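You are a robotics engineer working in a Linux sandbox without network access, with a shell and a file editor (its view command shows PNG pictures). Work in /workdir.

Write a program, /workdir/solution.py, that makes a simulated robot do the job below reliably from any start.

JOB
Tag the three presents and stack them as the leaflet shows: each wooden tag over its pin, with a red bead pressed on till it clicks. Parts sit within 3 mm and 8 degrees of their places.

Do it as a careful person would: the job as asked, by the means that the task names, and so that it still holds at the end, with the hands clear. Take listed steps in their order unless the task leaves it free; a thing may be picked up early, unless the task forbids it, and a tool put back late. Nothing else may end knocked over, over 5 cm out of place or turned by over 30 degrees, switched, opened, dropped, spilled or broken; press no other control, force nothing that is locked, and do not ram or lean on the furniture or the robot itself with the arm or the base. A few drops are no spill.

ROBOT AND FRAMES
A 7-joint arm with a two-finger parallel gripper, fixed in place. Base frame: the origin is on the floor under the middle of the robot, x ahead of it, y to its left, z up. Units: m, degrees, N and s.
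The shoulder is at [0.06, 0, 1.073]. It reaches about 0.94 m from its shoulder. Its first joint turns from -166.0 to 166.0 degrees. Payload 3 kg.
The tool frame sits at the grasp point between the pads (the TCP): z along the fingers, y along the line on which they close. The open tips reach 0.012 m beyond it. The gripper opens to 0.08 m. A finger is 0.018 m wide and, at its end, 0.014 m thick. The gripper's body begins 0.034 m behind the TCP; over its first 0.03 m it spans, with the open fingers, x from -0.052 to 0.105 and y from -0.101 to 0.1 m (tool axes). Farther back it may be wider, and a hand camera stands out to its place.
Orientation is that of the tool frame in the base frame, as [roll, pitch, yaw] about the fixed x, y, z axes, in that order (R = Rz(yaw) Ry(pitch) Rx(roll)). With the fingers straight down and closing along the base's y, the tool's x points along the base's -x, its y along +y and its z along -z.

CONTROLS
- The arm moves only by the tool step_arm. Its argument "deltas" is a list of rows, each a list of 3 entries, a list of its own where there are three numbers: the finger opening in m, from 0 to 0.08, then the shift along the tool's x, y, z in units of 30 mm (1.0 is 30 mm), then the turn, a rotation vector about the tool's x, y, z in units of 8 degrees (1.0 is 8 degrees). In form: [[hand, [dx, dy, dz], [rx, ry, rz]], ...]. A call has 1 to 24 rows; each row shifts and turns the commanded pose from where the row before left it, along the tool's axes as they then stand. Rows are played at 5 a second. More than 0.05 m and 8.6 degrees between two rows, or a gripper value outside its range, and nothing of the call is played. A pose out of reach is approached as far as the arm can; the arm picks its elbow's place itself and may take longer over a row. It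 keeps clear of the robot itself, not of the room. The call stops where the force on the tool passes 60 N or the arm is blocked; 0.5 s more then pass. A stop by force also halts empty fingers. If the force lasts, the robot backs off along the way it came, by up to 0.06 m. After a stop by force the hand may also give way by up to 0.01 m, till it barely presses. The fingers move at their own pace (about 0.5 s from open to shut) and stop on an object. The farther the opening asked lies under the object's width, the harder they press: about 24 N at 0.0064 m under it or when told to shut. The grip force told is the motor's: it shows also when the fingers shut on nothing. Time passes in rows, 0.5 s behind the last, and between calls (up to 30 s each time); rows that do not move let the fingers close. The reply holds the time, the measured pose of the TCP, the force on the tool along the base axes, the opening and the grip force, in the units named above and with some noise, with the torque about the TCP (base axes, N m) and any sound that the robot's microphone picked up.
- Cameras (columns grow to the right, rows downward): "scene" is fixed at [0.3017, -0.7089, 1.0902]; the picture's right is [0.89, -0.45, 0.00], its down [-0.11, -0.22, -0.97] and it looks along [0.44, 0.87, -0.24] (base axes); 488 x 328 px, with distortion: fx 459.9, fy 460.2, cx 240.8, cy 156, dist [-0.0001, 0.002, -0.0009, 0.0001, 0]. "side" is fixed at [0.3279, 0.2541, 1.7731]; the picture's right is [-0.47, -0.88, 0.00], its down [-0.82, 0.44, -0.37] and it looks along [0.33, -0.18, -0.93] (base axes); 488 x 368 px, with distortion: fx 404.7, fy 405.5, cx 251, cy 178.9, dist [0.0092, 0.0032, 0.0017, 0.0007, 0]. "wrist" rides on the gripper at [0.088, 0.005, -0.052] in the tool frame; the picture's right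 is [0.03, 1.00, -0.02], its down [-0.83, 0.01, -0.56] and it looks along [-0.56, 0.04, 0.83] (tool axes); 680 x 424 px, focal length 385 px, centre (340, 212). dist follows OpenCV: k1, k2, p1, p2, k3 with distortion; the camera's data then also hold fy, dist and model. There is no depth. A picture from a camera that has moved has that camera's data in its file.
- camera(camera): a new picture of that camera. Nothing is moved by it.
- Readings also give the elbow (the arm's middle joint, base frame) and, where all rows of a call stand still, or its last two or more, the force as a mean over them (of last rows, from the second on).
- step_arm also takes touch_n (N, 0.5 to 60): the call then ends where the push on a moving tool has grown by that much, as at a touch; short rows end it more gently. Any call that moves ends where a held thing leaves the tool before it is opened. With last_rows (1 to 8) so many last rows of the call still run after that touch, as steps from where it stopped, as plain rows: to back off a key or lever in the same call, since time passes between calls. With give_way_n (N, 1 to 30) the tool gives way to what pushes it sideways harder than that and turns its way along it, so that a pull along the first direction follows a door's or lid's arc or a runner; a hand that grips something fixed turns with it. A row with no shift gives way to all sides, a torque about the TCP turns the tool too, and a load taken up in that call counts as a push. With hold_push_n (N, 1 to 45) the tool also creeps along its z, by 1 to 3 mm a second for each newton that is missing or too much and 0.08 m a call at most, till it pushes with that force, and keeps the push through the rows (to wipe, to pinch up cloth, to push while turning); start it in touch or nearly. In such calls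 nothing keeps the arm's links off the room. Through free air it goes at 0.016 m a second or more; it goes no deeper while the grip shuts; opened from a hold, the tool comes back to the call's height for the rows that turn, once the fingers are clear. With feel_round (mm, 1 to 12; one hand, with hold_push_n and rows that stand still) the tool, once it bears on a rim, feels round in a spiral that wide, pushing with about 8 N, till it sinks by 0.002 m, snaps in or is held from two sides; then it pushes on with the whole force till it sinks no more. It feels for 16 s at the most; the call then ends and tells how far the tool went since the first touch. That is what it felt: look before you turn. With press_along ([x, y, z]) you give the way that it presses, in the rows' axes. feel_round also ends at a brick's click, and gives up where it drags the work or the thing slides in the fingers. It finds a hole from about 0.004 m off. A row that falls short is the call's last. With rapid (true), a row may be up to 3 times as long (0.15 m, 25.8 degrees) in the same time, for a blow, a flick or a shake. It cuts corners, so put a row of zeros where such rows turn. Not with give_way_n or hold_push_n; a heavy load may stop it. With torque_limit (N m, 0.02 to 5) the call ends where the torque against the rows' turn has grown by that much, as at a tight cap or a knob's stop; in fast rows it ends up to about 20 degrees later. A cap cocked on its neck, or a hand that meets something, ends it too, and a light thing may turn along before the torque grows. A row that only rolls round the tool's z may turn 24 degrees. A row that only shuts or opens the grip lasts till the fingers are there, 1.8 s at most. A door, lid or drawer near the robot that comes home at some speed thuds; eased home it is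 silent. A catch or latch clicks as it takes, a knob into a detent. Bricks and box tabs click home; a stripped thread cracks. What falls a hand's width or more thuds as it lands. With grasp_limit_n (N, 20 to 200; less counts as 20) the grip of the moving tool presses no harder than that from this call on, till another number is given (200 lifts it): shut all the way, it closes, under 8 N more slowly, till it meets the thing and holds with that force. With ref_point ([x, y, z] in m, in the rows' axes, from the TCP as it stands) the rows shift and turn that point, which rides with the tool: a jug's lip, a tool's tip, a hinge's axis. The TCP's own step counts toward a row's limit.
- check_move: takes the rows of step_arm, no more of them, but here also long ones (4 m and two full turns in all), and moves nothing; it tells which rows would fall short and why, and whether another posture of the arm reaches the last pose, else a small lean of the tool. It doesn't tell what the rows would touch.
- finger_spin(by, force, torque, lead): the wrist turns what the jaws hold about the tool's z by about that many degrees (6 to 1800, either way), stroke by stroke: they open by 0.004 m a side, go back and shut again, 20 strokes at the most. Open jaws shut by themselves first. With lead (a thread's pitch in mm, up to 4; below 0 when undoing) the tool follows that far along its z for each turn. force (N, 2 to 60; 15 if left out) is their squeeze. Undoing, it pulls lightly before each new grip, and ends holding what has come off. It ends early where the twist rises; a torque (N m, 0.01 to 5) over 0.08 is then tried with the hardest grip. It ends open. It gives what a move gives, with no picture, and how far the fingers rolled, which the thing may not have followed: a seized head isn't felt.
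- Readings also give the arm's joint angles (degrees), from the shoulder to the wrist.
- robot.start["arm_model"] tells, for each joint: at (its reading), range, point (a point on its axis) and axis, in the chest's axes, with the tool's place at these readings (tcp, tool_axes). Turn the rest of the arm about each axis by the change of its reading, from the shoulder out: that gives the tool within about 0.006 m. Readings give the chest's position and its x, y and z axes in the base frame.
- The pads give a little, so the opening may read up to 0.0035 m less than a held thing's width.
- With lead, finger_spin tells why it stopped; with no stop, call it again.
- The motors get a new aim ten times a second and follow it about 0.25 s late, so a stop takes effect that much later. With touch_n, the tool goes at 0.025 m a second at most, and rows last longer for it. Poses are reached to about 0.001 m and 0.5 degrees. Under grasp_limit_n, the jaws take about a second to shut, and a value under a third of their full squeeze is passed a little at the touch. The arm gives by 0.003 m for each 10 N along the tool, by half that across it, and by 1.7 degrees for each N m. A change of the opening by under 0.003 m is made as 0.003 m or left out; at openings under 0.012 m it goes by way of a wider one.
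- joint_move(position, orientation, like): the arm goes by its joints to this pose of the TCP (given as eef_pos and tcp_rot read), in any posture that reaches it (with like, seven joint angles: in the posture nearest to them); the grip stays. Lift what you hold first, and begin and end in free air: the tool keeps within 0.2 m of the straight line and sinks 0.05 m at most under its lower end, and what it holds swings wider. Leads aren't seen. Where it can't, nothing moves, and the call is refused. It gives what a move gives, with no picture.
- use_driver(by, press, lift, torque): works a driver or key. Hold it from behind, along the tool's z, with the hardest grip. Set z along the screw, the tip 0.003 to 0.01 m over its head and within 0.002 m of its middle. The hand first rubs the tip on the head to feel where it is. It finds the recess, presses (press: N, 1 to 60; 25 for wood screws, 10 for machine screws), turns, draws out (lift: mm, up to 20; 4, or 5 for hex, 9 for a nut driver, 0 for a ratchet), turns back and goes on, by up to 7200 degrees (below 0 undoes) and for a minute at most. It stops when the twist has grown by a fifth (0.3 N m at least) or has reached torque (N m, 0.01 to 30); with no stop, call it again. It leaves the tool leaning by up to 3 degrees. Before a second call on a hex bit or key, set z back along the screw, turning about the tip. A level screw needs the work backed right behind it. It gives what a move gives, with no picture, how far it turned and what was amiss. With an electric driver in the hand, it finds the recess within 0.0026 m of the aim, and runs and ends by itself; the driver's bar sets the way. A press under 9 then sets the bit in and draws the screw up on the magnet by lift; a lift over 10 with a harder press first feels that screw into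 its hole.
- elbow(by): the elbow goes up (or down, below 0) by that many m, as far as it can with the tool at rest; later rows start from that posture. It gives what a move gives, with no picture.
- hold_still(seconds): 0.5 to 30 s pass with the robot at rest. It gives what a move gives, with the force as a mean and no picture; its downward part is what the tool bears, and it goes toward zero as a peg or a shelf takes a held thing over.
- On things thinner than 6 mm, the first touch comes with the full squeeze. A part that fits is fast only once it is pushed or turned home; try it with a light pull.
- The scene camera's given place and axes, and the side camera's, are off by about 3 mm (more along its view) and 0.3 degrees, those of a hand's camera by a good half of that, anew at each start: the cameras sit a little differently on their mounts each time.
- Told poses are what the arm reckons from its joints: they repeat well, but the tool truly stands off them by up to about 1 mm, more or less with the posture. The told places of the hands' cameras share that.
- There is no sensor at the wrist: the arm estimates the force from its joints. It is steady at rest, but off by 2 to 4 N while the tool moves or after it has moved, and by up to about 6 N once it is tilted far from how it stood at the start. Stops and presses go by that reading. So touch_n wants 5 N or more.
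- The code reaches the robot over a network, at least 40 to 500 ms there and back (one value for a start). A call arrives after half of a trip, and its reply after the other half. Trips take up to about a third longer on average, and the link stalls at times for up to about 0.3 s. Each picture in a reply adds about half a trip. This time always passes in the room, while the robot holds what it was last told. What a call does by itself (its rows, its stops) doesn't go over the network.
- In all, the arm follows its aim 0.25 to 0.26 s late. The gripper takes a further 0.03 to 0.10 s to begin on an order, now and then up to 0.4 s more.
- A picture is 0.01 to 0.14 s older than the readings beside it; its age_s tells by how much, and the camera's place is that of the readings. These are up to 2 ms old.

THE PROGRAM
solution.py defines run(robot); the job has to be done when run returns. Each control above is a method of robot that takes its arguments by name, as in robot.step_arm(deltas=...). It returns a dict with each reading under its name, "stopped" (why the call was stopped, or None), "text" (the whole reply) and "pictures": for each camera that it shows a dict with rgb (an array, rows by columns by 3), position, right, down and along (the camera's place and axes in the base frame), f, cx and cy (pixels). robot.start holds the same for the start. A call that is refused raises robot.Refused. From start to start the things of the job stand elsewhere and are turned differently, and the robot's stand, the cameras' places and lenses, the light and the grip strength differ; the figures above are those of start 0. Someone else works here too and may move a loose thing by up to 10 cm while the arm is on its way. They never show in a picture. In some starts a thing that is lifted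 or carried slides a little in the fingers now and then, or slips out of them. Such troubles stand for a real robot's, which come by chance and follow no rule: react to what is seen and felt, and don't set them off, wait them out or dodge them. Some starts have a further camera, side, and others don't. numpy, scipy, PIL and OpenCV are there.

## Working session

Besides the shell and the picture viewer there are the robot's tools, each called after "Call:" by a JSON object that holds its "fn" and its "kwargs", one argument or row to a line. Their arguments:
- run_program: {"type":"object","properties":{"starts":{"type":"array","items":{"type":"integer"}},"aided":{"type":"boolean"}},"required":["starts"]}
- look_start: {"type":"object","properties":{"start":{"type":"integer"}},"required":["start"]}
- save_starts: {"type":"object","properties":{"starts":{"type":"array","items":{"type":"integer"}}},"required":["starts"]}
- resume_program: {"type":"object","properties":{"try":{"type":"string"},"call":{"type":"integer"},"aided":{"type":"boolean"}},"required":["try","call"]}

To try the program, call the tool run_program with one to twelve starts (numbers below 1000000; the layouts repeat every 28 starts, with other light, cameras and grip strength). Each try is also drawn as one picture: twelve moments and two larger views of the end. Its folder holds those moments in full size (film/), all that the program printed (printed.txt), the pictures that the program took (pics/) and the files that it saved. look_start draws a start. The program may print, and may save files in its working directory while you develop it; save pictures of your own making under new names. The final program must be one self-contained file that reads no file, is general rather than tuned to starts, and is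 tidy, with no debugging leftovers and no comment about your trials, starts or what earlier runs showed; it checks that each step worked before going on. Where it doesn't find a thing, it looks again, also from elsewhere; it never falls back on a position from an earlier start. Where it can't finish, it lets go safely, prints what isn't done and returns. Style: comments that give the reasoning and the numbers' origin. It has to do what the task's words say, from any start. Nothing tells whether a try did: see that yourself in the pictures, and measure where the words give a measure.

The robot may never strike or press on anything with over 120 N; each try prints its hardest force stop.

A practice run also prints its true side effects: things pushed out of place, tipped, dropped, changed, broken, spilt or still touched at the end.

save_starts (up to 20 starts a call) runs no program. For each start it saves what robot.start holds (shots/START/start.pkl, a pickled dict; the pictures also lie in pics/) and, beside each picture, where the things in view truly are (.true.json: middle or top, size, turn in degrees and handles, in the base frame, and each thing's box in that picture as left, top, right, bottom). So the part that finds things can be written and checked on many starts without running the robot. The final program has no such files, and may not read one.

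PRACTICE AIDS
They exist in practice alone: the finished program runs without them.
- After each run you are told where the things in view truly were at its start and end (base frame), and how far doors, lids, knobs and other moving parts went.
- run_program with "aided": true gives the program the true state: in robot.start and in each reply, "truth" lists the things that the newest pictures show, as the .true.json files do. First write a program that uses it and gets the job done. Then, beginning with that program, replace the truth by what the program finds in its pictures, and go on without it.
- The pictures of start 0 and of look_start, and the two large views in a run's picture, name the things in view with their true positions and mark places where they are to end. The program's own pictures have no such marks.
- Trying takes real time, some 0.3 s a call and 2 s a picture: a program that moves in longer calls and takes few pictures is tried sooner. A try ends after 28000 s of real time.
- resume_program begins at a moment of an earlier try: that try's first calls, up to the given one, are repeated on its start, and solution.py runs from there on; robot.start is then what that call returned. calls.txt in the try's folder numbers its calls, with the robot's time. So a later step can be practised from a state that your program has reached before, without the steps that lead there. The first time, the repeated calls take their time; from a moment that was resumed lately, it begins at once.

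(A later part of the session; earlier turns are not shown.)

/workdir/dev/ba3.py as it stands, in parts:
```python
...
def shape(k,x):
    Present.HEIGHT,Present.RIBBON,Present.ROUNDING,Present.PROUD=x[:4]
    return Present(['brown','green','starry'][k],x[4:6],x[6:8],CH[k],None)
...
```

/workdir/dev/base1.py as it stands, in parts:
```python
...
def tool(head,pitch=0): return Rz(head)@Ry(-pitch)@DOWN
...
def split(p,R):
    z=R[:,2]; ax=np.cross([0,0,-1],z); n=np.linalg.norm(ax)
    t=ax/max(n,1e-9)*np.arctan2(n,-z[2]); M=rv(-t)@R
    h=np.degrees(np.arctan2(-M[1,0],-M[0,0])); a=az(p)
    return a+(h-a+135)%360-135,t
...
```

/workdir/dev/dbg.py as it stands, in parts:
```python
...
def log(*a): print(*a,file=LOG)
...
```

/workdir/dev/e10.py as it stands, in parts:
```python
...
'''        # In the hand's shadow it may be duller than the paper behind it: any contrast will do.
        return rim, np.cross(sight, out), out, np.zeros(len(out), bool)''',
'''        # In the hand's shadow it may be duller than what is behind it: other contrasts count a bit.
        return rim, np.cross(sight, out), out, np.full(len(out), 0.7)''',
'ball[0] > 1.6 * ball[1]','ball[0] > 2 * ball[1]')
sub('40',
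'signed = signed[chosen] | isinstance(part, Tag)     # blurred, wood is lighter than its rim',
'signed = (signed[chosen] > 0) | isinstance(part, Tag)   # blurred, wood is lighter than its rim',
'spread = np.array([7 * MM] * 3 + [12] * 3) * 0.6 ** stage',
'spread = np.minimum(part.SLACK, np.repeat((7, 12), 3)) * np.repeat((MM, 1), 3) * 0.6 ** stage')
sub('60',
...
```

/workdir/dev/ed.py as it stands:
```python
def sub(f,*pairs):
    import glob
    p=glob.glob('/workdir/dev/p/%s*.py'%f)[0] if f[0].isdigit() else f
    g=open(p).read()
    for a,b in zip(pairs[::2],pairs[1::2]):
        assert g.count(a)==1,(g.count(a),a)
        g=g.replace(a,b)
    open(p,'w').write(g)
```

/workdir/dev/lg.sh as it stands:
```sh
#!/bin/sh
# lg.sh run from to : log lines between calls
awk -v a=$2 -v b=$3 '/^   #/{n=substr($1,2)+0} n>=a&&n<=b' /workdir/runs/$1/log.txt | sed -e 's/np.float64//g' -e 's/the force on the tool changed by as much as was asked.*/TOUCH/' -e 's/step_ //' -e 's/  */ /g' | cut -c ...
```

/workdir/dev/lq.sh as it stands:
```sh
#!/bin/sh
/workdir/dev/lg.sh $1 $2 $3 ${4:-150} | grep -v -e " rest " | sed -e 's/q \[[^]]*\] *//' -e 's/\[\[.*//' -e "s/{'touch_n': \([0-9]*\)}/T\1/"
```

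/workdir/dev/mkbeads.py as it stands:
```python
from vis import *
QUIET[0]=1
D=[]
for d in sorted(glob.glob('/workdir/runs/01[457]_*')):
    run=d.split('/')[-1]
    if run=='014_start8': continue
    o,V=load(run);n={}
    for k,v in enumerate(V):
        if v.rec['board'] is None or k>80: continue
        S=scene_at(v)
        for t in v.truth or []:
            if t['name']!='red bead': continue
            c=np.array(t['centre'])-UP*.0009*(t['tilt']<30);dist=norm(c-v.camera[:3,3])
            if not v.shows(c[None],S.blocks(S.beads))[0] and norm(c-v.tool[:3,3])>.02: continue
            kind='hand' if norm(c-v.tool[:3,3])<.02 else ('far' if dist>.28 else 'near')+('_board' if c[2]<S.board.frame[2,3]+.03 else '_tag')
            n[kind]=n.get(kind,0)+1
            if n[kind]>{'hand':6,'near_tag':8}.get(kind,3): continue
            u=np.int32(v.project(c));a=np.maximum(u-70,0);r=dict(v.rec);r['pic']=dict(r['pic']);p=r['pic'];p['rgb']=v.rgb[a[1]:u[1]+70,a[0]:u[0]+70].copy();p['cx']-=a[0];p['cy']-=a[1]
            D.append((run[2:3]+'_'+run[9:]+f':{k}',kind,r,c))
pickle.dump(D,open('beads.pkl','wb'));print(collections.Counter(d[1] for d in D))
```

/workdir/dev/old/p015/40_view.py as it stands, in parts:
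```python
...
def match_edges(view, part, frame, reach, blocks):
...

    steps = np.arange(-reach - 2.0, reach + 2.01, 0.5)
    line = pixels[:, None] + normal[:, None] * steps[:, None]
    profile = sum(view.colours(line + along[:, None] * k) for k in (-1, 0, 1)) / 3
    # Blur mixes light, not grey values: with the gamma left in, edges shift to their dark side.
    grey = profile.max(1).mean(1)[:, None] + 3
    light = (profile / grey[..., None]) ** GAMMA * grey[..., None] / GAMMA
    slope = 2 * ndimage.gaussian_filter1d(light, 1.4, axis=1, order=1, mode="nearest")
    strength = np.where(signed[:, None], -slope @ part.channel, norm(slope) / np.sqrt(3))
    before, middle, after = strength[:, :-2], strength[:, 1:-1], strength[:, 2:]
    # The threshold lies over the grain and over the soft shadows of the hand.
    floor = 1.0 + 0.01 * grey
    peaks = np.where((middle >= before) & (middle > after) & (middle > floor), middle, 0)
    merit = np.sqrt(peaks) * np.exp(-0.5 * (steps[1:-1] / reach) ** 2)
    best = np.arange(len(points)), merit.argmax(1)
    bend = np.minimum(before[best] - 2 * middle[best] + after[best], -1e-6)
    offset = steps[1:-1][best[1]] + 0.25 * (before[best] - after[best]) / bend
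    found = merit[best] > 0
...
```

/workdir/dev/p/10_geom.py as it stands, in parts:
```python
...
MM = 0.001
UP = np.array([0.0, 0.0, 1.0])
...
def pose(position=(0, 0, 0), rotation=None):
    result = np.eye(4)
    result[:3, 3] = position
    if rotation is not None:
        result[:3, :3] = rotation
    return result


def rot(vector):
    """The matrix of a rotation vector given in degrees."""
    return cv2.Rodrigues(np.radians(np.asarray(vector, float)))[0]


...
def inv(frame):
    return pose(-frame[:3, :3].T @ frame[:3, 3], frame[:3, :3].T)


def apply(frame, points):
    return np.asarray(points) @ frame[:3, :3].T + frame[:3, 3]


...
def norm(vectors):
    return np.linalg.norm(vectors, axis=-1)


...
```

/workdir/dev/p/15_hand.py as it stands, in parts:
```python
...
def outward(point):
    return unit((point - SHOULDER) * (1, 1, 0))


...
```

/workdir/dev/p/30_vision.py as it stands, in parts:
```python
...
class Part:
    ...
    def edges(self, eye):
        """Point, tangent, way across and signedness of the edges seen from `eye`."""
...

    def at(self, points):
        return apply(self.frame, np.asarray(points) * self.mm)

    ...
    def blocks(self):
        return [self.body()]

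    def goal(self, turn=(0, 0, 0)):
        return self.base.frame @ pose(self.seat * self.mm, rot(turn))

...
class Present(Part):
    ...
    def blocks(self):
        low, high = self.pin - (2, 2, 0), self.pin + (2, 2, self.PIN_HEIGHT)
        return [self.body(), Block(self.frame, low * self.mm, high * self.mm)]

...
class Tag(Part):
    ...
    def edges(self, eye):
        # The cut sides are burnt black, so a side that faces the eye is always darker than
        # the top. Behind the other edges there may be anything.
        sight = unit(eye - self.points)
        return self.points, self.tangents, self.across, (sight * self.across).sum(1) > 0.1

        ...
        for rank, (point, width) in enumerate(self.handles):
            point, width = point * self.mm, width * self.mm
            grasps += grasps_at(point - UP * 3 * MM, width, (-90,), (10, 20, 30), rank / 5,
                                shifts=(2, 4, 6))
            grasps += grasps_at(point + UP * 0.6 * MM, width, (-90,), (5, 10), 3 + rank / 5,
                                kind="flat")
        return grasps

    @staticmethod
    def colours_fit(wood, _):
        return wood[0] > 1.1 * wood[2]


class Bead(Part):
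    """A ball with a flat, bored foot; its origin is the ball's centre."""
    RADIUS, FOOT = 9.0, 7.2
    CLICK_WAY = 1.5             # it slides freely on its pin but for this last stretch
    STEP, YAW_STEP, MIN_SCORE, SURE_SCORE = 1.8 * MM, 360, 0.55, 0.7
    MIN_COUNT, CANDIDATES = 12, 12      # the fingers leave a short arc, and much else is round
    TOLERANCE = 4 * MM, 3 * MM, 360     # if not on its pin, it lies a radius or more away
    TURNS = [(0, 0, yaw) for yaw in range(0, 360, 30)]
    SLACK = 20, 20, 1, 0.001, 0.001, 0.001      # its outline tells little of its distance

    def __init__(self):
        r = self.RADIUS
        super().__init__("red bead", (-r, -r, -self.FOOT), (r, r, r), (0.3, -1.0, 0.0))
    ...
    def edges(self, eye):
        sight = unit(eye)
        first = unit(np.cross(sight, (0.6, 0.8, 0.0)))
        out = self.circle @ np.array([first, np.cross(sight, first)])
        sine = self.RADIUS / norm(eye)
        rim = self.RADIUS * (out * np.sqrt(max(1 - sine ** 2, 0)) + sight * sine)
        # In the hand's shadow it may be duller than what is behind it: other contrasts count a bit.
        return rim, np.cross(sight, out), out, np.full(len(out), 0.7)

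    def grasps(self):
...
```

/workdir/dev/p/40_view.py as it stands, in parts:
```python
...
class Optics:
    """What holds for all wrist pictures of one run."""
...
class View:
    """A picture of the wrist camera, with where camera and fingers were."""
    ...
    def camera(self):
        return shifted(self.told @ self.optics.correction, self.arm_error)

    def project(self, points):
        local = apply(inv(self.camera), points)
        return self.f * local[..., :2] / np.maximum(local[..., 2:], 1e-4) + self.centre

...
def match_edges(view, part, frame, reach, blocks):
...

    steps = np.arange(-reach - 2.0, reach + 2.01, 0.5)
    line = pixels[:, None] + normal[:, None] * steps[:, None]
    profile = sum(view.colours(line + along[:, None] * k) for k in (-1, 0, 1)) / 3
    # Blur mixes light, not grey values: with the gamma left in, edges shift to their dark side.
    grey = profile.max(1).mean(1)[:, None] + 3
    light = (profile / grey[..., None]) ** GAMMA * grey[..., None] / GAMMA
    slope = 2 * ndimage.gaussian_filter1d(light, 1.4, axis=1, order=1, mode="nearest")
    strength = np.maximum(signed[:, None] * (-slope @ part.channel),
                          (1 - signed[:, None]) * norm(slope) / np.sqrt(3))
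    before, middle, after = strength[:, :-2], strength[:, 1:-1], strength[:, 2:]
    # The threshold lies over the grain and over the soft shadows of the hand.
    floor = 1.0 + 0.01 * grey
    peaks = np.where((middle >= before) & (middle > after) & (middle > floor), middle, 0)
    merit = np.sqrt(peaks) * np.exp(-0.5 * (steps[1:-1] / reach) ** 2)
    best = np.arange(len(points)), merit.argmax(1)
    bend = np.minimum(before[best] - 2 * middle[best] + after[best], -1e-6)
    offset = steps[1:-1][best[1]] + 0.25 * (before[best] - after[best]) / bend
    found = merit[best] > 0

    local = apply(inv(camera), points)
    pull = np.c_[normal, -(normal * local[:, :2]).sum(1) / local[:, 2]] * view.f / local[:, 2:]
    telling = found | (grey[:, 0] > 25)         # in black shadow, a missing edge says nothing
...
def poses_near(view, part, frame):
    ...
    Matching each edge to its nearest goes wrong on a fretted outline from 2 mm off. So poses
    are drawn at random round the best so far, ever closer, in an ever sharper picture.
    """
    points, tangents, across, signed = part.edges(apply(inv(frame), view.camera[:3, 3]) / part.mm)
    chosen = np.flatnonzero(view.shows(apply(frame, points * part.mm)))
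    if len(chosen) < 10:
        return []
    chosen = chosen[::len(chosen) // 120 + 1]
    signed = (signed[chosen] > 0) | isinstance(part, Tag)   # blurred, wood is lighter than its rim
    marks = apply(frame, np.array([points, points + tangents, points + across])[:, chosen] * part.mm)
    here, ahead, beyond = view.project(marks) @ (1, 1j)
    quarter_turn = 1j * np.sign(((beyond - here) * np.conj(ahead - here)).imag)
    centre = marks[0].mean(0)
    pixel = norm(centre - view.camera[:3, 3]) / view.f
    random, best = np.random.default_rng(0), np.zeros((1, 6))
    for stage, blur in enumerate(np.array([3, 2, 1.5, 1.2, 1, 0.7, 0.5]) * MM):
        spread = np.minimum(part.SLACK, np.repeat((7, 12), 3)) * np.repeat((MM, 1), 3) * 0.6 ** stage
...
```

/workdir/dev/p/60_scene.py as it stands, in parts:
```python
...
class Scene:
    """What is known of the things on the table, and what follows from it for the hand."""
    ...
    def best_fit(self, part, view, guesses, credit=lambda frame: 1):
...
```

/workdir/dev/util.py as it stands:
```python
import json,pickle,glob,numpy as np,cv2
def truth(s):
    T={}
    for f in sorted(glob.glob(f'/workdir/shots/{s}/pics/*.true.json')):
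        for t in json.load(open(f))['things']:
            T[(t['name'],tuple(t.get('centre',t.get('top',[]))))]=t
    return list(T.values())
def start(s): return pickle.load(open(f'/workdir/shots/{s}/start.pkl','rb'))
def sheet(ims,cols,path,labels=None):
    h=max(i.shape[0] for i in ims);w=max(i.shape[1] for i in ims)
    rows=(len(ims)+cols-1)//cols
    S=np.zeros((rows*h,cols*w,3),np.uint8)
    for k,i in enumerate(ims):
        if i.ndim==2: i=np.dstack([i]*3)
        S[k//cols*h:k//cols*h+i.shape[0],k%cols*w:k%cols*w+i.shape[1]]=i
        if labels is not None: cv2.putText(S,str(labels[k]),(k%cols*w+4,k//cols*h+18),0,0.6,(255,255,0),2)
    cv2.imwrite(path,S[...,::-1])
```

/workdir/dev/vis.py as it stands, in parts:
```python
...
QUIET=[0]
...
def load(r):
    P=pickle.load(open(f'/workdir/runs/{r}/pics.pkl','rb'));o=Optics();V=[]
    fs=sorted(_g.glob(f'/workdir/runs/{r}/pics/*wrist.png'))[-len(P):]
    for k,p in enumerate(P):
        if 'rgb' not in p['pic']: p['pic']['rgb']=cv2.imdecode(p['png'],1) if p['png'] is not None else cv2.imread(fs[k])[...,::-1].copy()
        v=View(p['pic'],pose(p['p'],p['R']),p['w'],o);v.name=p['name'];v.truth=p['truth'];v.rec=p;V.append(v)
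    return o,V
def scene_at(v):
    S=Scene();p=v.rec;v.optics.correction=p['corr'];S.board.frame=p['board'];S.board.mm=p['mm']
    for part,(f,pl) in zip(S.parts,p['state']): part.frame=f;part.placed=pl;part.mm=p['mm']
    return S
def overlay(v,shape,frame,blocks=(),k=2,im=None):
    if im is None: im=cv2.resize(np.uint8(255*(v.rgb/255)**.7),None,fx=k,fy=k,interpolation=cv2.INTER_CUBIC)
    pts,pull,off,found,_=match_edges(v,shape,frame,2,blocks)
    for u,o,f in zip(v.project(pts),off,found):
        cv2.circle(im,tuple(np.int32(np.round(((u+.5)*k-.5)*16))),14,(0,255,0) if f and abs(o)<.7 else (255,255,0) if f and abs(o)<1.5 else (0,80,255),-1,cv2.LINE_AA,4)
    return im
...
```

```bash
cd /workdir/dev; sed -i 's/01\[457\]_/01[45789]_/' mkbeads.py; python3 mkbeads.py; cat > e13.py <<'EOF'
from ed import sub
sub('40','''    strength = np.maximum(signed[:, None] * (-slope @ part.channel),
                          (1 - signed[:, None]) * norm(slope) / np.sqrt(3))
''','''    strength = np.where(signed[:, None], -slope @ part.channel, norm(slope) / np.sqrt(3))
''','''    merit = np.sqrt(peaks) * np.exp(''','''    merit = part.likeness(profile)[:, 1:-1] * np.sqrt(peaks) * np.exp(''',
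'(signed[chosen] > 0) | isinstance(part, Tag)   #','signed[chosen] | isinstance(part, Tag)     #')
sub('30','''    def at(self, points):''','''    @staticmethod
    def likeness(profile):
        """Where, in lines of colours across its edges, an edge of this part can lie."""
        return np.ones(profile.shape[:2])

    def at(self, points):''',
'''        # In the hand's shadow it may be duller than what is behind it: other contrasts count a bit.
        return rim, np.cross(sight, out), out, np.full(len(out), 0.7)
''','''        return rim, np.cross(sight, out), out, np.zeros(len(out), bool)

    @staticmethod
    def likeness(profile):
        # It may be lighter or darker than what is behind it, but it is always redder.
        redness = np.log((profile[..., 0] + 4) / (profile[..., 1] + 4))
        fall = -ndimage.gaussian_filter1d(redness, 2.5, axis=1, order=1, mode="nearest")
        return np.clip(fall / 0.04, 0, 1)
''')
EOF
python3 e13.py; cat > tb3.py <<'EOF'
from vis import *
QUIET[0]=1
D=pickle.load(open('beads.pkl','rb'))
def mk(rec):
    v=View(rec['pic'],pose(rec['p'],rec['R']),rec['w'],Optics());v.rec=rec;return v,scene_at(v)
M=[(n,k,*mk(r),c) for n,k,r,c in D]
def L(sig,lo,hi,sh,ins):
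    def f(profile):
        r=np.log((profile[...,0]+4)/(profile[...,1]+4))
        fall=-ndimage.gaussian_filter1d(r,sig,axis=1,order=1,mode='nearest')
        fall=ndimage.shift(fall,(0,sh),order=0,mode='nearest') if len(r) else fall
        inside=ndimage.maximum_filter1d(r,7,axis=1,origin=3)
        return np.clip((fall-lo)/(hi-lo),0,1)*(inside>ins)
    return staticmethod(f)
import sys
for a in eval(sys.argv[1]):
    if a: Bead.likeness=L(*a)
    R={};rng=np.random.default_rng(0);ims=[];lab=[]
    for n,kind,v,S,c in M:
        p=S.beads[0];S.parts=S.parts[:7];p.frame=pose(c+rng.uniform(-1,1,3)*(.0015,.0015,0));p.MIN_SCORE=0
        f=S.best_fit(p,v,[p.frame])
        e=norm(v.project(f.frame[:3,3])-v.project(c))*norm(c-v.camera[:3,3])/v.f*1e3 if f else 9
        R.setdefault(kind,[]).append((f.score if f else 0,e))
        if f and (f.score<.6 or e>2.2) and len(ims)<24: ims.append(overlay(v,p,f.frame,S.blocks(S.beads),2)[50:230,50:230]);lab.append(n)
    print(a)
    for k,r in R.items(): r=np.array(r);no=(r[:,1]==9).sum();r=r[r[:,1]!=9];print('   ',k,'none',no,'score',np.percentile(r[:,0],[0,3,10,50]),'err',np.percentile(r[:,1],[50,90,97,100]))
sheet(ims,8,'../v/a.png',lab)
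EOF
python3 tb3.py '[(2.5,0,.04,0,0),(2.5,.005,.1,2,.4),(2,.01,.2,1,.5)]'
```

```text
Counter({'hand': 188, 'far_board': 132, 'near_board': 127, 'near_tag': 29, 'far_tag': 9})
(2.5, 0, 0.04, 0, 0)
    far_board none 0 score [0.5  0.53 0.61 0.84] err [0.71 1.34 1.65 2.23]
    near_board none 0 score [0.43 0.58 0.7  0.94] err [0.9  1.44 1.72 2.05]
    hand none 0 score [0.77 0.94 0.97 1.  ] err [0.77 1.44 1.76 2.47]
    near_tag none 0 score [0.69 0.69 0.71 0.9 ] err [0.9  1.4  1.48 1.61]
    far_tag none 0 score [0.6  0.61 0.63 0.81] err [0.67 1.06 1.24 1.31]
(2.5, 0.005, 0.1, 2, 0.4)
    far_board none 0 score [0.5  0.53 0.61 0.84] err [0.72 1.32 1.62 2.03]
    near_board none 0 score [0.53 0.59 0.7  0.96] err [0.9  1.46 1.75 2.05]
    hand none 0 score [0.59 0.65 0.9  1.  ] err [0.77 1.44 1.76 2.47]
    near_tag none 0 score [0.69 0.69 0.71 0.93] err [0.96 1.4  1.48 1.59]
    far_tag none 0 score [0.6  0.6  0.6  0.73] err [0.67 1.05 1.21 1.28]
(2, 0.01, 0.2, 1, 0.5)
    far_board none 0 score [0.5  0.53 0.61 0.84] err [0.72 1.32 1.62 1.99]
    near_board none 0 score [0.5  0.59 0.7  0.96] err [0.91 1.46 1.76 2.05]
    hand none 0 score [0.47 0.57 0.76 1.  ] err [0.78 1.43 1.76 2.47]
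    near_tag none 0 score [0.69 0.69 0.71 0.91] err [0.9  1.39 1.48 1.71]
    far_tag none 0 score [0.6  0.6  0.6  0.81] err [0.67 1.05 1.21 1.28]
```

View /workdir/v/a.png

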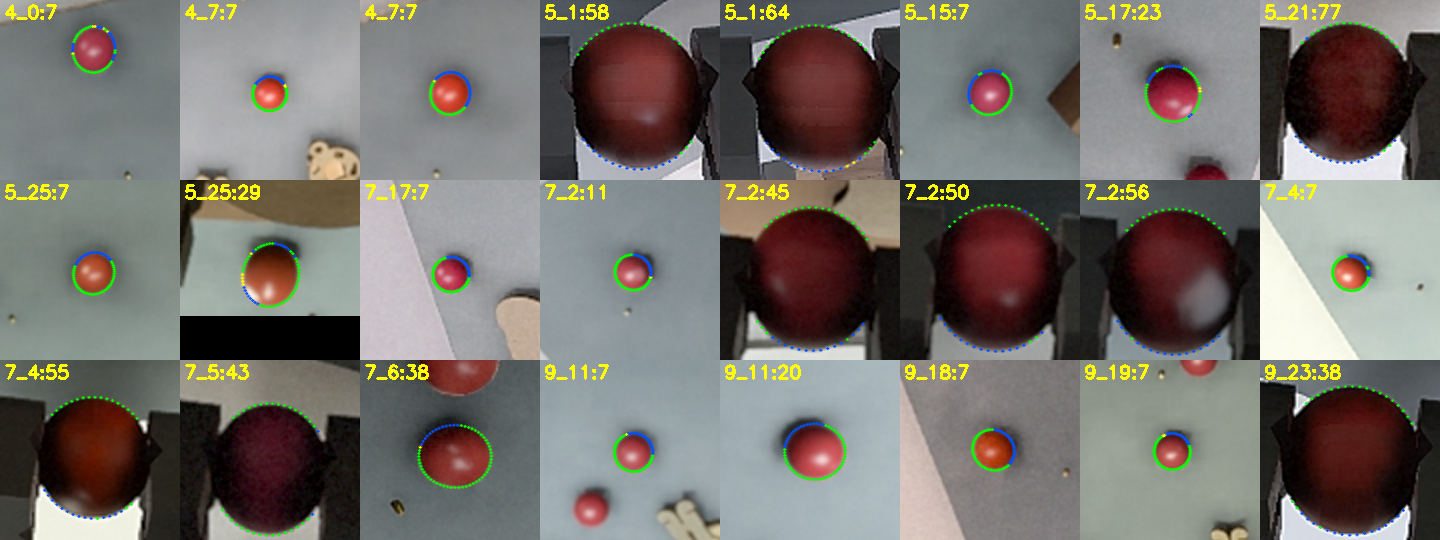

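```bash
cd /workdir/dev; python3 - <<'EOF'
from ed import sub
sub('40','part.likeness(profile)[:, 1:-1] * ','','''    before, middle, after =''','''    strength *= part.likeness(profile)
    before, middle, after =''')
sub('tb3.py','return np.clip((fall-lo)/(hi-lo),0,1)*(inside>ins)','return np.clip((fall-lo)/(hi-lo),0,ins)')
EOF
python3 tb3.py '[(2.5,0,.04,0,9),(1.6,0,.04,1,9),(2,0,.04,1,9)]'
```

```text
(2.5, 0, 0.04, 0, 9)
    far_board none 0 score [0.62 0.73 0.79 1.  ] err [0.72 1.45 1.69 2.19]
    near_board none 0 score [0.83 0.93 0.97 1.  ] err [0.94 1.47 1.81 2.11]
    hand none 0 score [0.93 0.97 1.   1.  ] err [0.77 1.43 1.75 2.49]
    near_tag none 0 score [0.75 0.78 0.81 1.  ] err [0.9  1.42 1.46 1.67]
    far_tag none 0 score [0.67 0.68 0.72 0.86] err [0.62 1.18 1.46 1.58]
(1.6, 0, 0.04, 1, 9)
    far_board none 0 score [0.85 0.94 1.   1.  ] err [0.78 1.45 1.67 2.06]
    near_board none 0 score [0.86 0.92 1.   1.  ] err [0.95 1.51 1.76 2.08]
    hand none 0 score [0.93 1.   1.   1.  ] err [0.78 1.43 1.74 2.49]
    near_tag none 0 score [0.81 0.84 0.89 1.  ] err [0.85 1.37 1.45 1.66]
    far_tag none 0 score [0.8  0.81 0.83 0.96] err [0.67 1.14 1.29 1.36]
(2, 0, 0.04, 1, 9)
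    far_board none 0 score [0.78 0.87 0.97 1.  ] err [0.78 1.46 1.66 2.03]
    near_board none 0 score [0.87 0.92 0.97 1.  ] err [0.93 1.51 1.75 2.07]
    hand none 0 score [0.93 1.   1.   1.  ] err [0.77 1.43 1.75 2.49]
    near_tag none 0 score [0.81 0.81 0.84 1.  ] err [0.86 1.38 1.44 1.65]
    far_tag none 0 score [0.73 0.76 0.82 0.94] err [0.66 1.13 1.31 1.39]
```

```bash
cd /workdir/dev; python3 tb3.py '[(1.4,0,.04,0,99),(1.4,0,.06,0,99)]'; python3 - <<'EOF'
from ed import sub
sub('30','''        fall = -ndimage.gaussian_filter1d(redness, 2.5, axis=1, order=1, mode="nearest")
        return np.clip(fall / 0.04, 0, 1)''','''        return -25 * ndimage.gaussian_filter1d(redness, 1.4, axis=1, order=1, mode="nearest")''',
'''        """Where, in lines of colours across its edges, an edge of this part can lie."""
        return np.ones(profile.shape[:2])''','''        """A weight for each place in the lines of colours that are sampled across its edges."""
        return 1''','1.8 * MM, 360, 0.55, 0.7','1.8 * MM, 360, 0.68, 0.85')
EOF
python3 - <<'EOF'
import os;os.chdir('/workdir/dev')
from vis import *
QUIET[0]=1
D=pickle.load(open('beads.pkl','rb'));R={}
for n,k,r,c in D:
    if k!='hand':continue
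    v=View(r['pic'],pose(r['p'],r['R']),r['w'],Optics());v.rec=r;S=scene_at(v);p=S.beads[0];S.parts=S.parts[:7]
    if r['w']>.02: continue
    loc=apply(inv(v.tool),c);p.frame=pose(apply(v.tool,(0,0,.0032)))
    f=S.best_fit(p,v,[p.frame])
    if f and v.tool[2,2]<-.99: R.setdefault(n.split(':')[0],[]).append(apply(inv(v.tool),f.frame[:3,3])*1e3)
for n,r in list(R.items())[-22:]: r=np.array(r);print(n,np.round(r[:,0],1),np.round(r[:,1],1))
EOF
```

```text
(1.4, 0, 0.04, 0, 99)
    far_board none 0 score [0.66 0.75 0.85 1.  ] err [0.79 1.48 1.76 2.06]
    near_board none 0 score [0.83 0.94 0.99 1.  ] err [0.98 1.49 1.82 2.15]
    hand none 0 score [0.93 0.99 1.   1.  ] err [0.78 1.44 1.78 2.51]
    near_tag none 0 score [0.81 0.82 0.82 1.  ] err [0.85 1.44 1.48 1.68]
    far_tag none 0 score [0.67 0.67 0.69 0.88] err [0.64 1.32 1.39 1.42]
(1.4, 0, 0.06, 0, 99)
    far_board none 0 score [0.66 0.75 0.85 1.  ] err [0.79 1.48 1.76 2.06]
    near_board none 0 score [0.81 0.93 1.   1.  ] err [0.97 1.49 1.82 2.15]
    hand none 0 score [0.89 0.97 1.   1.  ] err [0.76 1.44 1.78 2.51]
    near_tag none 0 score [0.81 0.82 0.82 1.  ] err [0.85 1.44 1.48 1.68]
    far_tag none 0 score [0.67 0.67 0.69 0.88] err [0.64 1.32 1.39 1.42]
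7_17 [-0.4  3.3 -1.4 -1.  -0.1] [ 0.1 -0.3  0.1  0.  -0.2]
7_2 [-0.7] [0.3]
7_20 [0.5 0.6] [ 0.1 -0.1]
7_4 [-1.1 -0.7  2.1  0.9 -1.2 -0.7] [-0.2 -0.1 -0.1  0.   0.3 -0. ]
7_5 [-2.3 -0.8] [-0.3  0.4]
7_6 [-0.6 -0.1  0.2 -0.7 -0.6] [-0.2 -0.2  0.2 -0.  -0.2]
7_9 [3.4] [-0.8]
8_16 [-0.7 -0.4  1.2 -0.6] [0.3 0.5 0.6 0.2]
8_20 [ 0.   1.3 -0. ] [-0.3  0.  -0.3]
8_3 [ 1.1 -0.2] [0.5 0.2]
8_5 [ 2.8 -0.3 -0.3 -1.2 -2.2] [ 1.1 -0.3  0.  -0.   0.2]
8_9 [0.5 3.  4.3 2.8 4. ] [-0.8 -2.3 -0.3 -1.6 -0.9]
9_11 [0.7 3.2 2.1 3.2 3.8] [ 0.6 -0.2 -0.  -0.3 -0. ]
9_12 [-1.2 -1.2] [-0.   0.1]
9_13 [-2.  -2.1 -1.6 -2.8 -1.2] [-0.2 -0.1  0.  -0.1  0. ]
9_14 [2.7 2.7 2.9 3.2 2.6 3.2] [ 0.   1.   0.2 -0.4 -0.2  0.4]
9_18 [ 2.8 -0.5  4.7  3.4  2.4] [ 1.4  1.   0.   0.  -0.3]
9_19 [-0.1 -1.2 -1.3] [-0.3  0.3 -0.1]
9_23 [-1.4  3.3 -0.3 -0.4] [-0.3  1.1 -0.  -0.3]
9_25 [ 0.6 -0.2 -0.7  0.3] [ 0.3 -0.   0.  -0.1]
9_26 [4.4 4.9 2.9 3.2 3.5 4.9] [0.5 0.2 0.3 0.4 0.6 0.8]
9_27 [0.1 2.1 3.8 3.4 4. ] [-0.7  2.   1.7  0.1 -0.1]
```

```bash
cd /workdir/dev; cat > tb4.py <<'EOF'
from vis import *
import sys
QUIET[0]=1
D=pickle.load(open('beads.pkl','rb'))
def mk(rec):
    v=View(rec['pic'],pose(rec['p'],rec['R']),rec['w'],Optics());v.rec=rec;return v,scene_at(v)
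M=[(n,k,*mk(r),c) for n,k,r,c in D if k!='hand' or r['w']<.02]
M=[m for i,m in enumerate(M) if 'tag' in m[1] or i%2==0]
def L(off,lo,k,cap):
    def f(profile):
        r=np.minimum(np.log((profile[...,0]+off)/(profile[...,1]+off)),cap)
        return k*(-ndimage.gaussian_filter1d(r,1.4,axis=1,order=1,mode='nearest')-lo)
    return staticmethod(f)
for a in eval(sys.argv[1]):
    if a: Bead.likeness=L(*a)
    R={};rng=np.random.default_rng(0);ims=[];lab=[]
    for n,kind,v,S,c in M:
        p=S.beads[0];S.parts=S.parts[:7];p.MIN_SCORE=0;o=[]
        for amp in (.0005,.004):
            p.frame=pose(c+rot(UP*rng.uniform(0,360))@(amp,0,0));f=S.best_fit(p,v,[p.frame])
            o+=[f.score if f else 0,norm(v.project(f.frame[:3,3])-v.project(c))*norm(c-v.camera[:3,3])/v.f*1e3 if f else 9]
            if amp<.001 and f: c=f.frame[:3,3]
        R.setdefault(kind,[]).append(o)
        if f and o[3]>.7 and o[2]>.68 and len(ims)<24: ims.append(overlay(v,p,f.frame,S.blocks(S.beads),2)[50:230,50:230]);lab.append(n)
    print(a)
    for k,r in R.items(): r=np.array(r);w=r[:,3]>.7;print('   ',k,len(r),'score',np.percentile(r[:,0],[0,3,10,50]),'err',np.percentile(r[:,1],[50,100]),'lost',w.sum(),'scores',np.sort(r[w,2])[::-1][:8])
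if ims: sheet(ims,8,'../v/a.png',lab)
EOF
python3 tb4.py '[(4,0,25,9),(8,.01,30,1.1)]' > /tmp/a & python3 tb4.py '[(12,.02,30,9),(6,.015,35,1.0)]'; wait; cat /tmp/a
```

```text
(12, 0.02, 30, 9)
    far_board 67 score [0.72 0.76 0.83 1.  ] err [0.74 1.85] lost 1 scores [1.]
    near_board 62 score [0.82 0.9  1.   1.  ] err [0.86 1.85] lost 4 scores [1.   0.89 0.81 0.69]
    hand 95 score [0.69 0.88 0.91 1.  ] err [0.76 2.5 ] lost 24 scores [1.   0.85 0.85 0.83 0.8  0.8  0.8  0.79]
    near_tag 29 score [0.81 0.82 0.84 1.  ] err [0.86 1.68] lost 0 scores []
    far_tag 9 score [0.67 0.67 0.69 0.88] err [0.65 1.43] lost 1 scores [0.73]
(6, 0.015, 35, 1.0)
    far_board 67 score [1. 1. 1. 1.] err [0.72 1.81] lost 0 scores []
    near_board 62 score [0.93 1.   1.   1.  ] err [0.87 1.86] lost 0 scores []
    hand 95 score [0.88 0.93 1.   1.  ] err [0.75 2.5 ] lost 3 scores [0.67 0.56 0.22]
    near_tag 29 score [0.63 0.66 0.8  0.87] err [0.69 1.69] lost 0 scores []
    far_tag 9 score [0.76 0.78 0.8  0.87] err [0.72 1.14] lost 0 scores []
(4, 0, 25, 9)
    far_board 67 score [0.69 0.79 0.85 1.  ] err [0.74 1.8 ] lost 1 scores [0.97]
    near_board 62 score [0.91 0.95 1.   1.  ] err [0.89 1.86] lost 2 scores [1.   0.85]
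    hand 95 score [0.93 0.96 1.   1.  ] err [0.76 2.51] lost 34 scores [1.   1.   0.92 0.91 0.9  0.88 0.82 0.81]
    near_tag 29 score [0.79 0.79 0.82 1.  ] err [0.85 1.68] lost 0 scores []
    far_tag 9 score [0.67 0.67 0.69 0.88] err [0.64 1.37] lost 0 scores []
(8, 0.01, 30, 1.1)
    far_board 67 score [0.78 0.97 1.   1.  ] err [0.74 1.84] lost 0 scores []
    near_board 62 score [0.87 0.99 1.   1.  ] err [0.86 1.86] lost 0 scores []
    hand 95 score [0.9  0.94 1.   1.  ] err [0.76 2.5 ] lost 6 scores [1.   0.86 0.58 0.54 0.54 0.25]
    near_tag 29 score [0.67 0.79 0.83 0.93] err [0.71 1.68] lost 0 scores []
    far_tag 9 score [0.81 0.82 0.82 0.93] err [0.67 1.15] lost 0 scores []
```

```bash
cd /workdir/dev; python3 - <<'EOF'
from ed import sub
sub('30','''        # It may be lighter or darker than what is behind it, but it is always redder.
        redness = np.log((profile[..., 0] + 4) / (profile[..., 1] + 4))
        return -25 * ndimage.gaussian_filter1d(redness, 1.4, axis=1, order=1, mode="nearest")''',
'''        # It may be lighter or darker than what is behind it, but it is always redder. The cap
        # on the ratio keeps its own shading from counting.
        redness = np.log(np.minimum((profile[..., 0] + 7) / (profile[..., 1] + 7), 2.85))
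        return -35 * ndimage.gaussian_filter1d(redness, 1.4, axis=1, order=1, mode="nearest") - 0.5''',
'360, 0.68, 0.85','360, 0.62, 0.9')
EOF
cat > drift2.py <<'EOF'
from vis import *
import sys,re
A=[]
for d in sorted(glob.glob(f'/workdir/runs/{sys.argv[1]}_*')):
    P=pickle.load(open(d+'/pics.pkl','rb'))
    for i,n in ((1,'slim green present'),(2,'starry present')):
        T=[(k,np.array(t['centre'])) for k,p in enumerate(P) for t in p['truth'] or [] if t['name']==n]
        first=lambda j:next((k for k,p in enumerate(P) if p['state'][j][1]),None)
        ks=[first(i),first(i+3),first(i+6)]
        if None in ks: continue
        at=lambda K:[c for k,c in T if k<=K][-1]
        c=[at(k-1) for k in ks]+[T[-1][1]];o=outward(c[0]);B=np.array([o,np.cross(UP,o)])
        A.append(np.diff(c,axis=0)@B.T*1e3)
A=np.array(A);print('tag, bead, press: mean',A.mean(0).ravel(),'sd',A.std(0).ravel(),len(A))
EOF
python3 drift2.py '01[89]'
```

```text
tag, bead, press: mean [-5.36 24.32 -0.71  0.87 -0.29 -0.07] sd [17.78 34.84  3.03  5.96  0.43  0.51] 34
```

```bash
cd /workdir/dev; sed -i 's/^A=np.array(A);print.*/A=np.array(A);A[norm(A)>5]=np.nan;print(np.nanmean(A,0).ravel(),np.nanstd(A,0).ravel(),np.nanmax(norm(A),0))/' drift2.py; python3 drift2.py '01[89]'; grep -h "bead down 0 0" ../runs/019_*/log.txt | awk -F'[][]' '{printf "%s |", $2}' | tr -s ' '; echo; ./lq.sh 019_start22 252 272 | cut -c1-150 | grep -v TRUTH
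```

```text
[ 0.09 -0.07 -0.19 -0.16 -0.29 -0.07] [0.25 0.2  0.56 0.56 0.43 0.51] [1.   1.41 1.41]
0.31 0.17 9.01 | 0.21 -0.41 2.17 |-0.21 -0.46 1.36 |-0.32 -0.29 2.03 |-0.05 0.1 2.05 |-0.53 0.01 1.66 |-0.06 0.63 2.31 |0.08 0.28 1.62 |0.37 0.72 1.87 |0.3 0.25 1.86 |-0.08 -0.02 2.29 |0.2 0.04 1.67 | 0.72 -0.1 2.3 | 0.01 -0.06 2.14 |0.29 0.02 2.27 |-0.09 0.21 1.67 |-0.17 0.31 2.37 |0.64 0.06 2.14 |0.03 0.32 2.18 |0.13 0.07 2.41 |-0.15 0.1 2.91 |0.16 0.26 2.1 | 0.27 -0.32 1.93 | 0.11 -0.08 2.58 |0.13 0.57 1.75 |-0.19 0.31 1.82 |-0.05 0.08 8.1 | 0.35 -0.03 2.26 |0.31 0.07 1.89 |-0.19 -0.15 1.85 | 0.19 -0.17 2.44 |-0.07 0.49 1.46 | 0.13 -0.37 2.51 |0.14 0.4 2.52 |-0.06 -0.43 3.03 | 0.11 -0.06 2.37 |
 #252 pic 60
red bead is 1.0 33.0 [703.6 102. 770.8] yaw -154.9 tilt 0.4
hold change [ 0.9 -1.7 1.5] yaw 0.0 tilt 0.0
 #253 416.1 n=19 [540.1 511.1 872.4] F [0.04, -0.6, 0.78] w 14.8 
 #254 pic 61
red bead is 1.0 34.0 [539.7 509.1 866.2] yaw -41.2 tilt 0.3
hold change [ 0.1 -0. -0.5] yaw 0.0 tilt 0.0
starry present is 0.978 135.0 [550. 475.5 836.5] yaw 18.7 tilt 0.0
 #255 417.7 n=4 [539.9 510.4 863.8] F [-1.0, -0.6, 0.9] w 14.8 
settle 0 [-0.63 -0.06 -0.14]
 #256 419.1 n=4 [539.4 510.9 863.8] F [-0.4, 0.8, 2.1] w 14.8 
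settle 1 [-0.13 -0.56 -0.14]
 #257 420.4 n=4 [539. 510.4 863.4] F [-0.9, 0.5, 1.5] w 14.8 
settle 2 [ 0.27 -0.06 0.26]
 #258 422.6 n=8 T5 [539.1 510.4 855.2] F [0.3, 0.7, 1.0] w 14.8 
bead down 0 0 [-0.15 0.1 2.91]
 #259 423.8 n=2 [539.1 510.4 855.2] F [0.31, 0.73, 0.99] w 24.0 
 #260 424.9 n=3 [538.9 509.8 884.5] F [-0.4, -0.3, 0.8] w 24.0 
 #261 425.7 n=1 [538.5 509.5 915.8] F [-0.8, 0.1, 0.0] w 24.0 
 #262 427.7 n=5 [540.5 502.2 948. ] F [0.14, -0.28, 1.46] w 80.0 
 #263 pic 62
starry present fit 0.786 116.0 [549.8 475.4 836.2] yaw 19.1 tilt 0.1 True 
starry present fit 0.786 116.0 [549.8 475.4 836.2] yaw 19.1 tilt 0.1 True 
starry present fit 0.923 125.0 [549.5 475.3 836.8] yaw 18.9 tilt 0.9 True 
starry present fit 0.923 125.0 [549.5 475.3 836.7] yaw 18.9 tilt 0.9 True 
starry present fit 0.923 125.0 [549.5 475.3 836.8] yaw 18.9 tilt 0.9 True 
starry present is 0.923 125.0 [549.9 475.3 836.5] yaw 18.8 tilt 0.0
red bead is 0.964 60.0 [538.4 508.5 847.5] yaw -41.3 tilt 0.0
VERIFY red bead True [ 0.6 1.4 60.06]
 #264 430.5 n=5 [538.7 507.8 883.3] F [0.2, -0.9, 0.6] w 0.0 
 #265 432.0 n=5 [538.3 508.3 871.1] F [0.9, -0.6, -0.2] w 0.0 
settle 0 [ 0.44 -0.24 -0.19]
 #266 433.4 n=4 [539.3 508.2 870.9] F [1.4, -0.1, 0.4] w 0.0 
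settle 1 [-0.56 -0.14 0.01]
 #267 434.8 n=4 [539. 508.3 870.9] F [0.4, -0.8, 0.4] w 0.0 
settle 2 [-0.26 -0.24 0.01]
 #268 436.2 n=4 [539.1 508.3 868.8] F [0.67, -0.25, 2.39] w 0.0 
 #269 437.6 n=4 [538.9 508.7 868.5] F [0.77, -0.76, 7.58] w 0.0 
 #270 438.9 n=4 [539. 508.4 867.2] F [0.78, -0.31, 9.92] w 0.0 {'heard': 'snap'}
 #271 440.1 n=3 [538.9 508.1 870.5] F [1.0, -0.8, -0.3] w 0.0 
 #272 441.3 n=3 [538.6 508.4 900.9] F [0.1, 0.4, -0.1] w 0.0 
```

```bash
cd /workdir; python3 -c "
import cv2
i=cv2.imread('runs/019_start27/film.png');print(i.shape);h=i.shape[0];cv2.imwrite('v/a.png',i[int(h*.55):])"; cat runs/019_start27/printed.txt; ls runs/019_start27/film | tail -4
```

```text
(1000, 1280, 3)
Done: the presents are stacked and tagged, and all three beads have clicked.
t 469.8 calls 277 pics 64 cpu 52
08_263s.png
09_329s.png
10_388s.png
11_470s.png
```

View /workdir/v/a.png

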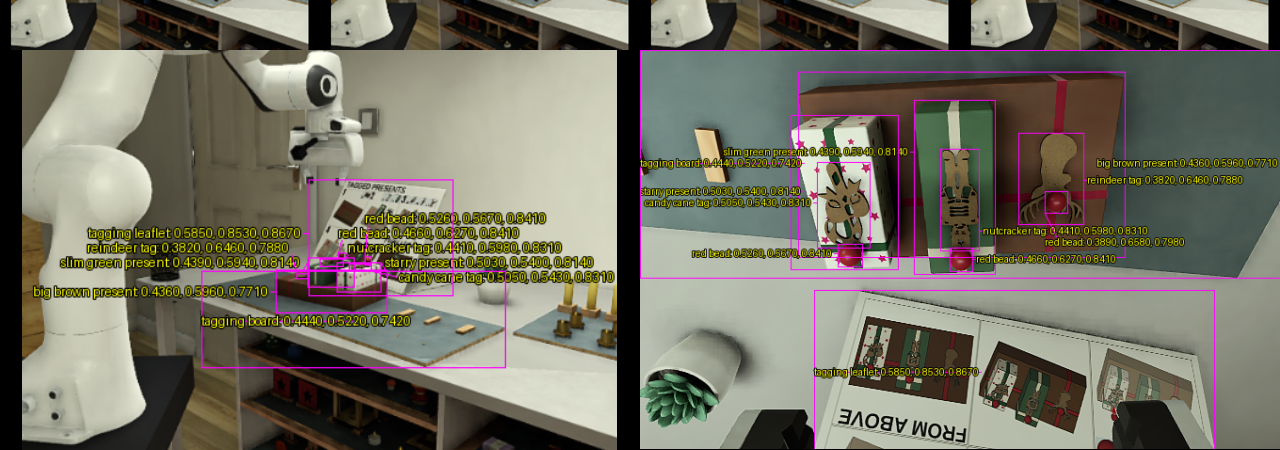

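```bash
cd /workdir/dev; cat leaf.py | head -40; ls -t ../v | head -60 | tr '\n' ' '
```

```text
from util import *
from base0 import *
import sys
ref=cv2.imread('../runs/004_start0/pics/002_wrist.png')[::-1,::-1,::-1].copy()
q=np.float32([[138,78],[690,78],[689,483],[126,472]])/1.45
W,H=420,300
ref=cv2.warpPerspective(ref,cv2.getPerspectiveTransform(q,np.float32([[0,0],[W,0],[W,H],[0,H]])),(W,H))
sift=cv2.SIFT_create(); af=cv2.AffineFeature_create(sift,3)
k0,d0=af.detectAndCompute(cv2.GaussianBlur(cv2.cvtColor(ref,7),(0,0),1),None)
ims=[];lab=[]
for s in range(int(sys.argv[1]),int(sys.argv[2])):
    d=start(s);best=None
    for c in ('scene','side'):
        if c not in d['pictures']: print('no side',s);continue
        im=cv2.resize(d['pictures'][c]['rgb'],None,fx=2.5,fy=2.5,interpolation=cv2.INTER_CUBIC)
        k,dd=sift.detectAndCompute(cv2.cvtColor(im,7),None)
        m=sorted(cv2.BFMatcher().match(dd,d0),key=lambda m:m.distance)[:80]
        Hm,inl=cv2.findHomography(np.float32([k[x.queryIdx].pt for x in m]),np.float32([k0[x.trainIdx].pt for x in m]),cv2.RANSAC,4)
        if best is None or inl.sum()>best[0]: best=(inl.sum(),cv2.warpPerspective(im,Hm,(W,H)))
    ims.append(cv2.resize(best[1][185:290,270:420],None,fx=1.3,fy=1.3));lab.append(s)
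    R=rpy(d['tcp_rot']);w=d['pictures']['wrist']
    if s<12 or s in(28,29):print(s,np.round(R.T@(w['position']-d['eef_pos'])*1000,1),np.round(R.T@w['along'],3),np.round(R.T@w['right'],3),w['f'],w['cx'],w['cy'],w['rgb'].shape,w.get('dist'),truth(s)[0]['size'])
sheet(ims,8,'../v/a.png',lab)
a.png b.png plan.png wrist1.png wrist0.png scene1.png scene0.png 
```

```bash
cd /workdir/dev; python3 - <<'EOF'
from util import *
fs=sorted(glob.glob('../runs/004_start0/pics/*wrist.png'));print(len(fs))
sheet([cv2.resize(cv2.imread(f)[::-1,::-1,::-1],None,fx=.4,fy=.4) for f in fs],5,'../v/a.png',[f[-13:-10] for f in fs])
EOF
```

```text
15
```

View /workdir/v/a.png

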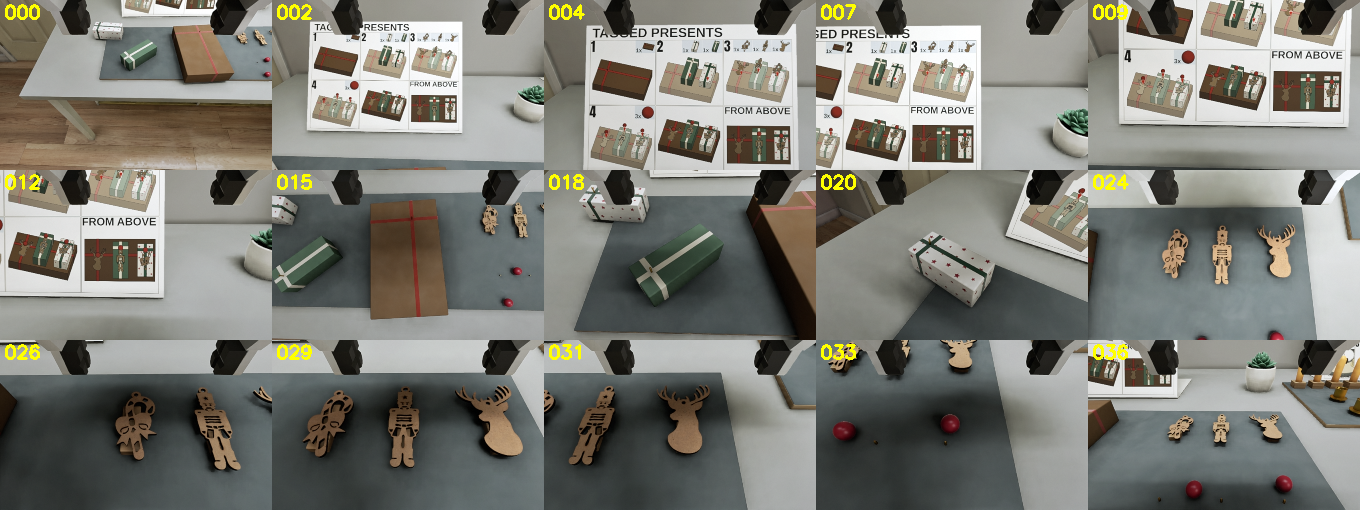

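```bash
cd /workdir/dev; cat > leaf2.py <<'EOF'
from vis import *
from scipy.optimize import least_squares
im=cv2.imread('../runs/004_start0/pics/012_wrist.png')[::-1,::-1,::-1].copy()
K=4;W,H=270*K,170*K
tp=lambda p:(np.array(p,float)*(1,-1)+(135,85))*K
dst=np.float32(tp([(-125,75),(125,75),(125,-75),(-125,-75)]))
q=np.float32([(212,172),(388,174),(390,282),(210,280)])
def edge(g,c,r):   # subpixel edge in 1-D profile near c
    d=np.abs(np.gradient(g))[int(c-r):int(c+r)+1];d=np.maximum(d-.3*d.max(),0);return int(c-r)+(d*np.arange(len(d))).sum()/d.sum()
for it in range(5):
    M=cv2.getPerspectiveTransform(q,dst);R=cv2.warpPerspective(im,M,(W,H),flags=cv2.INTER_CUBIC);g=((R/255.)**2.2).mean(2)
    L=[]
    for x in (10*K,260*K): ys=np.arange(20*K,150*K,20);L.append(np.polyfit(ys,[edge(g[y-8:y+8].mean(0),x,22) for y in ys],1))
    for y in (10*K,160*K): xs=np.arange(20*K,250*K,20);L.append(np.polyfit(xs,[edge(g[:,x-8:x+8].mean(1),y,22) for x in xs],1))
    c=np.float32([(np.polyval(L[a],y),np.polyval(L[b],x)) for (x,y),(a,b) in zip(dst,((0,2),(1,2),(1,3),(0,3)))])
    q=cv2.perspectiveTransform(c[None],np.linalg.inv(M))[0]
S=Scene();S.brown.frame=np.eye(4)
for p in S.parts: p.mm=1
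O=np.uint8(255*(R/255)**.7)
for p in S.parts[1:]:
    p.frame=p.goal()
    pts=p.at(p.points[::1 if isinstance(p,Present) else 3])
    for u in tp(pts[:,:2]): cv2.circle(O,tuple(np.int32(u*16)),12,(0,255,255),-1,cv2.LINE_AA,4)
for n,cx,hy in (('green',3,65),('starry',90,57.5)):
    prof=g[int(tp((0,-10))[1]):int(tp((0,-50))[1])].mean(0);e=[edge(prof,tp((cx+s*27,0))[0],16)/K-135 for s in (-1,1)]
    prof=g[:,int(tp((cx+10,0))[0]):int(tp((cx+22,0))[0])].mean(1);f=[85-edge(prof,tp((0,s*hy))[1],16)/K for s in (-1,1)]
    print(n,np.round(e,2),np.mean(e).round(2),np.round(f,2),np.mean(f).round(2))
cv2.imwrite('../v/a.png',O[...,::-1])
EOF
python3 leaf2.py
```

```text
green [-22.52  29.3 ] 3.39 [-63.77  63.56] -0.11
starry [ 63.36 116.12] 89.74 [-56.36  56.83] 0.23
```

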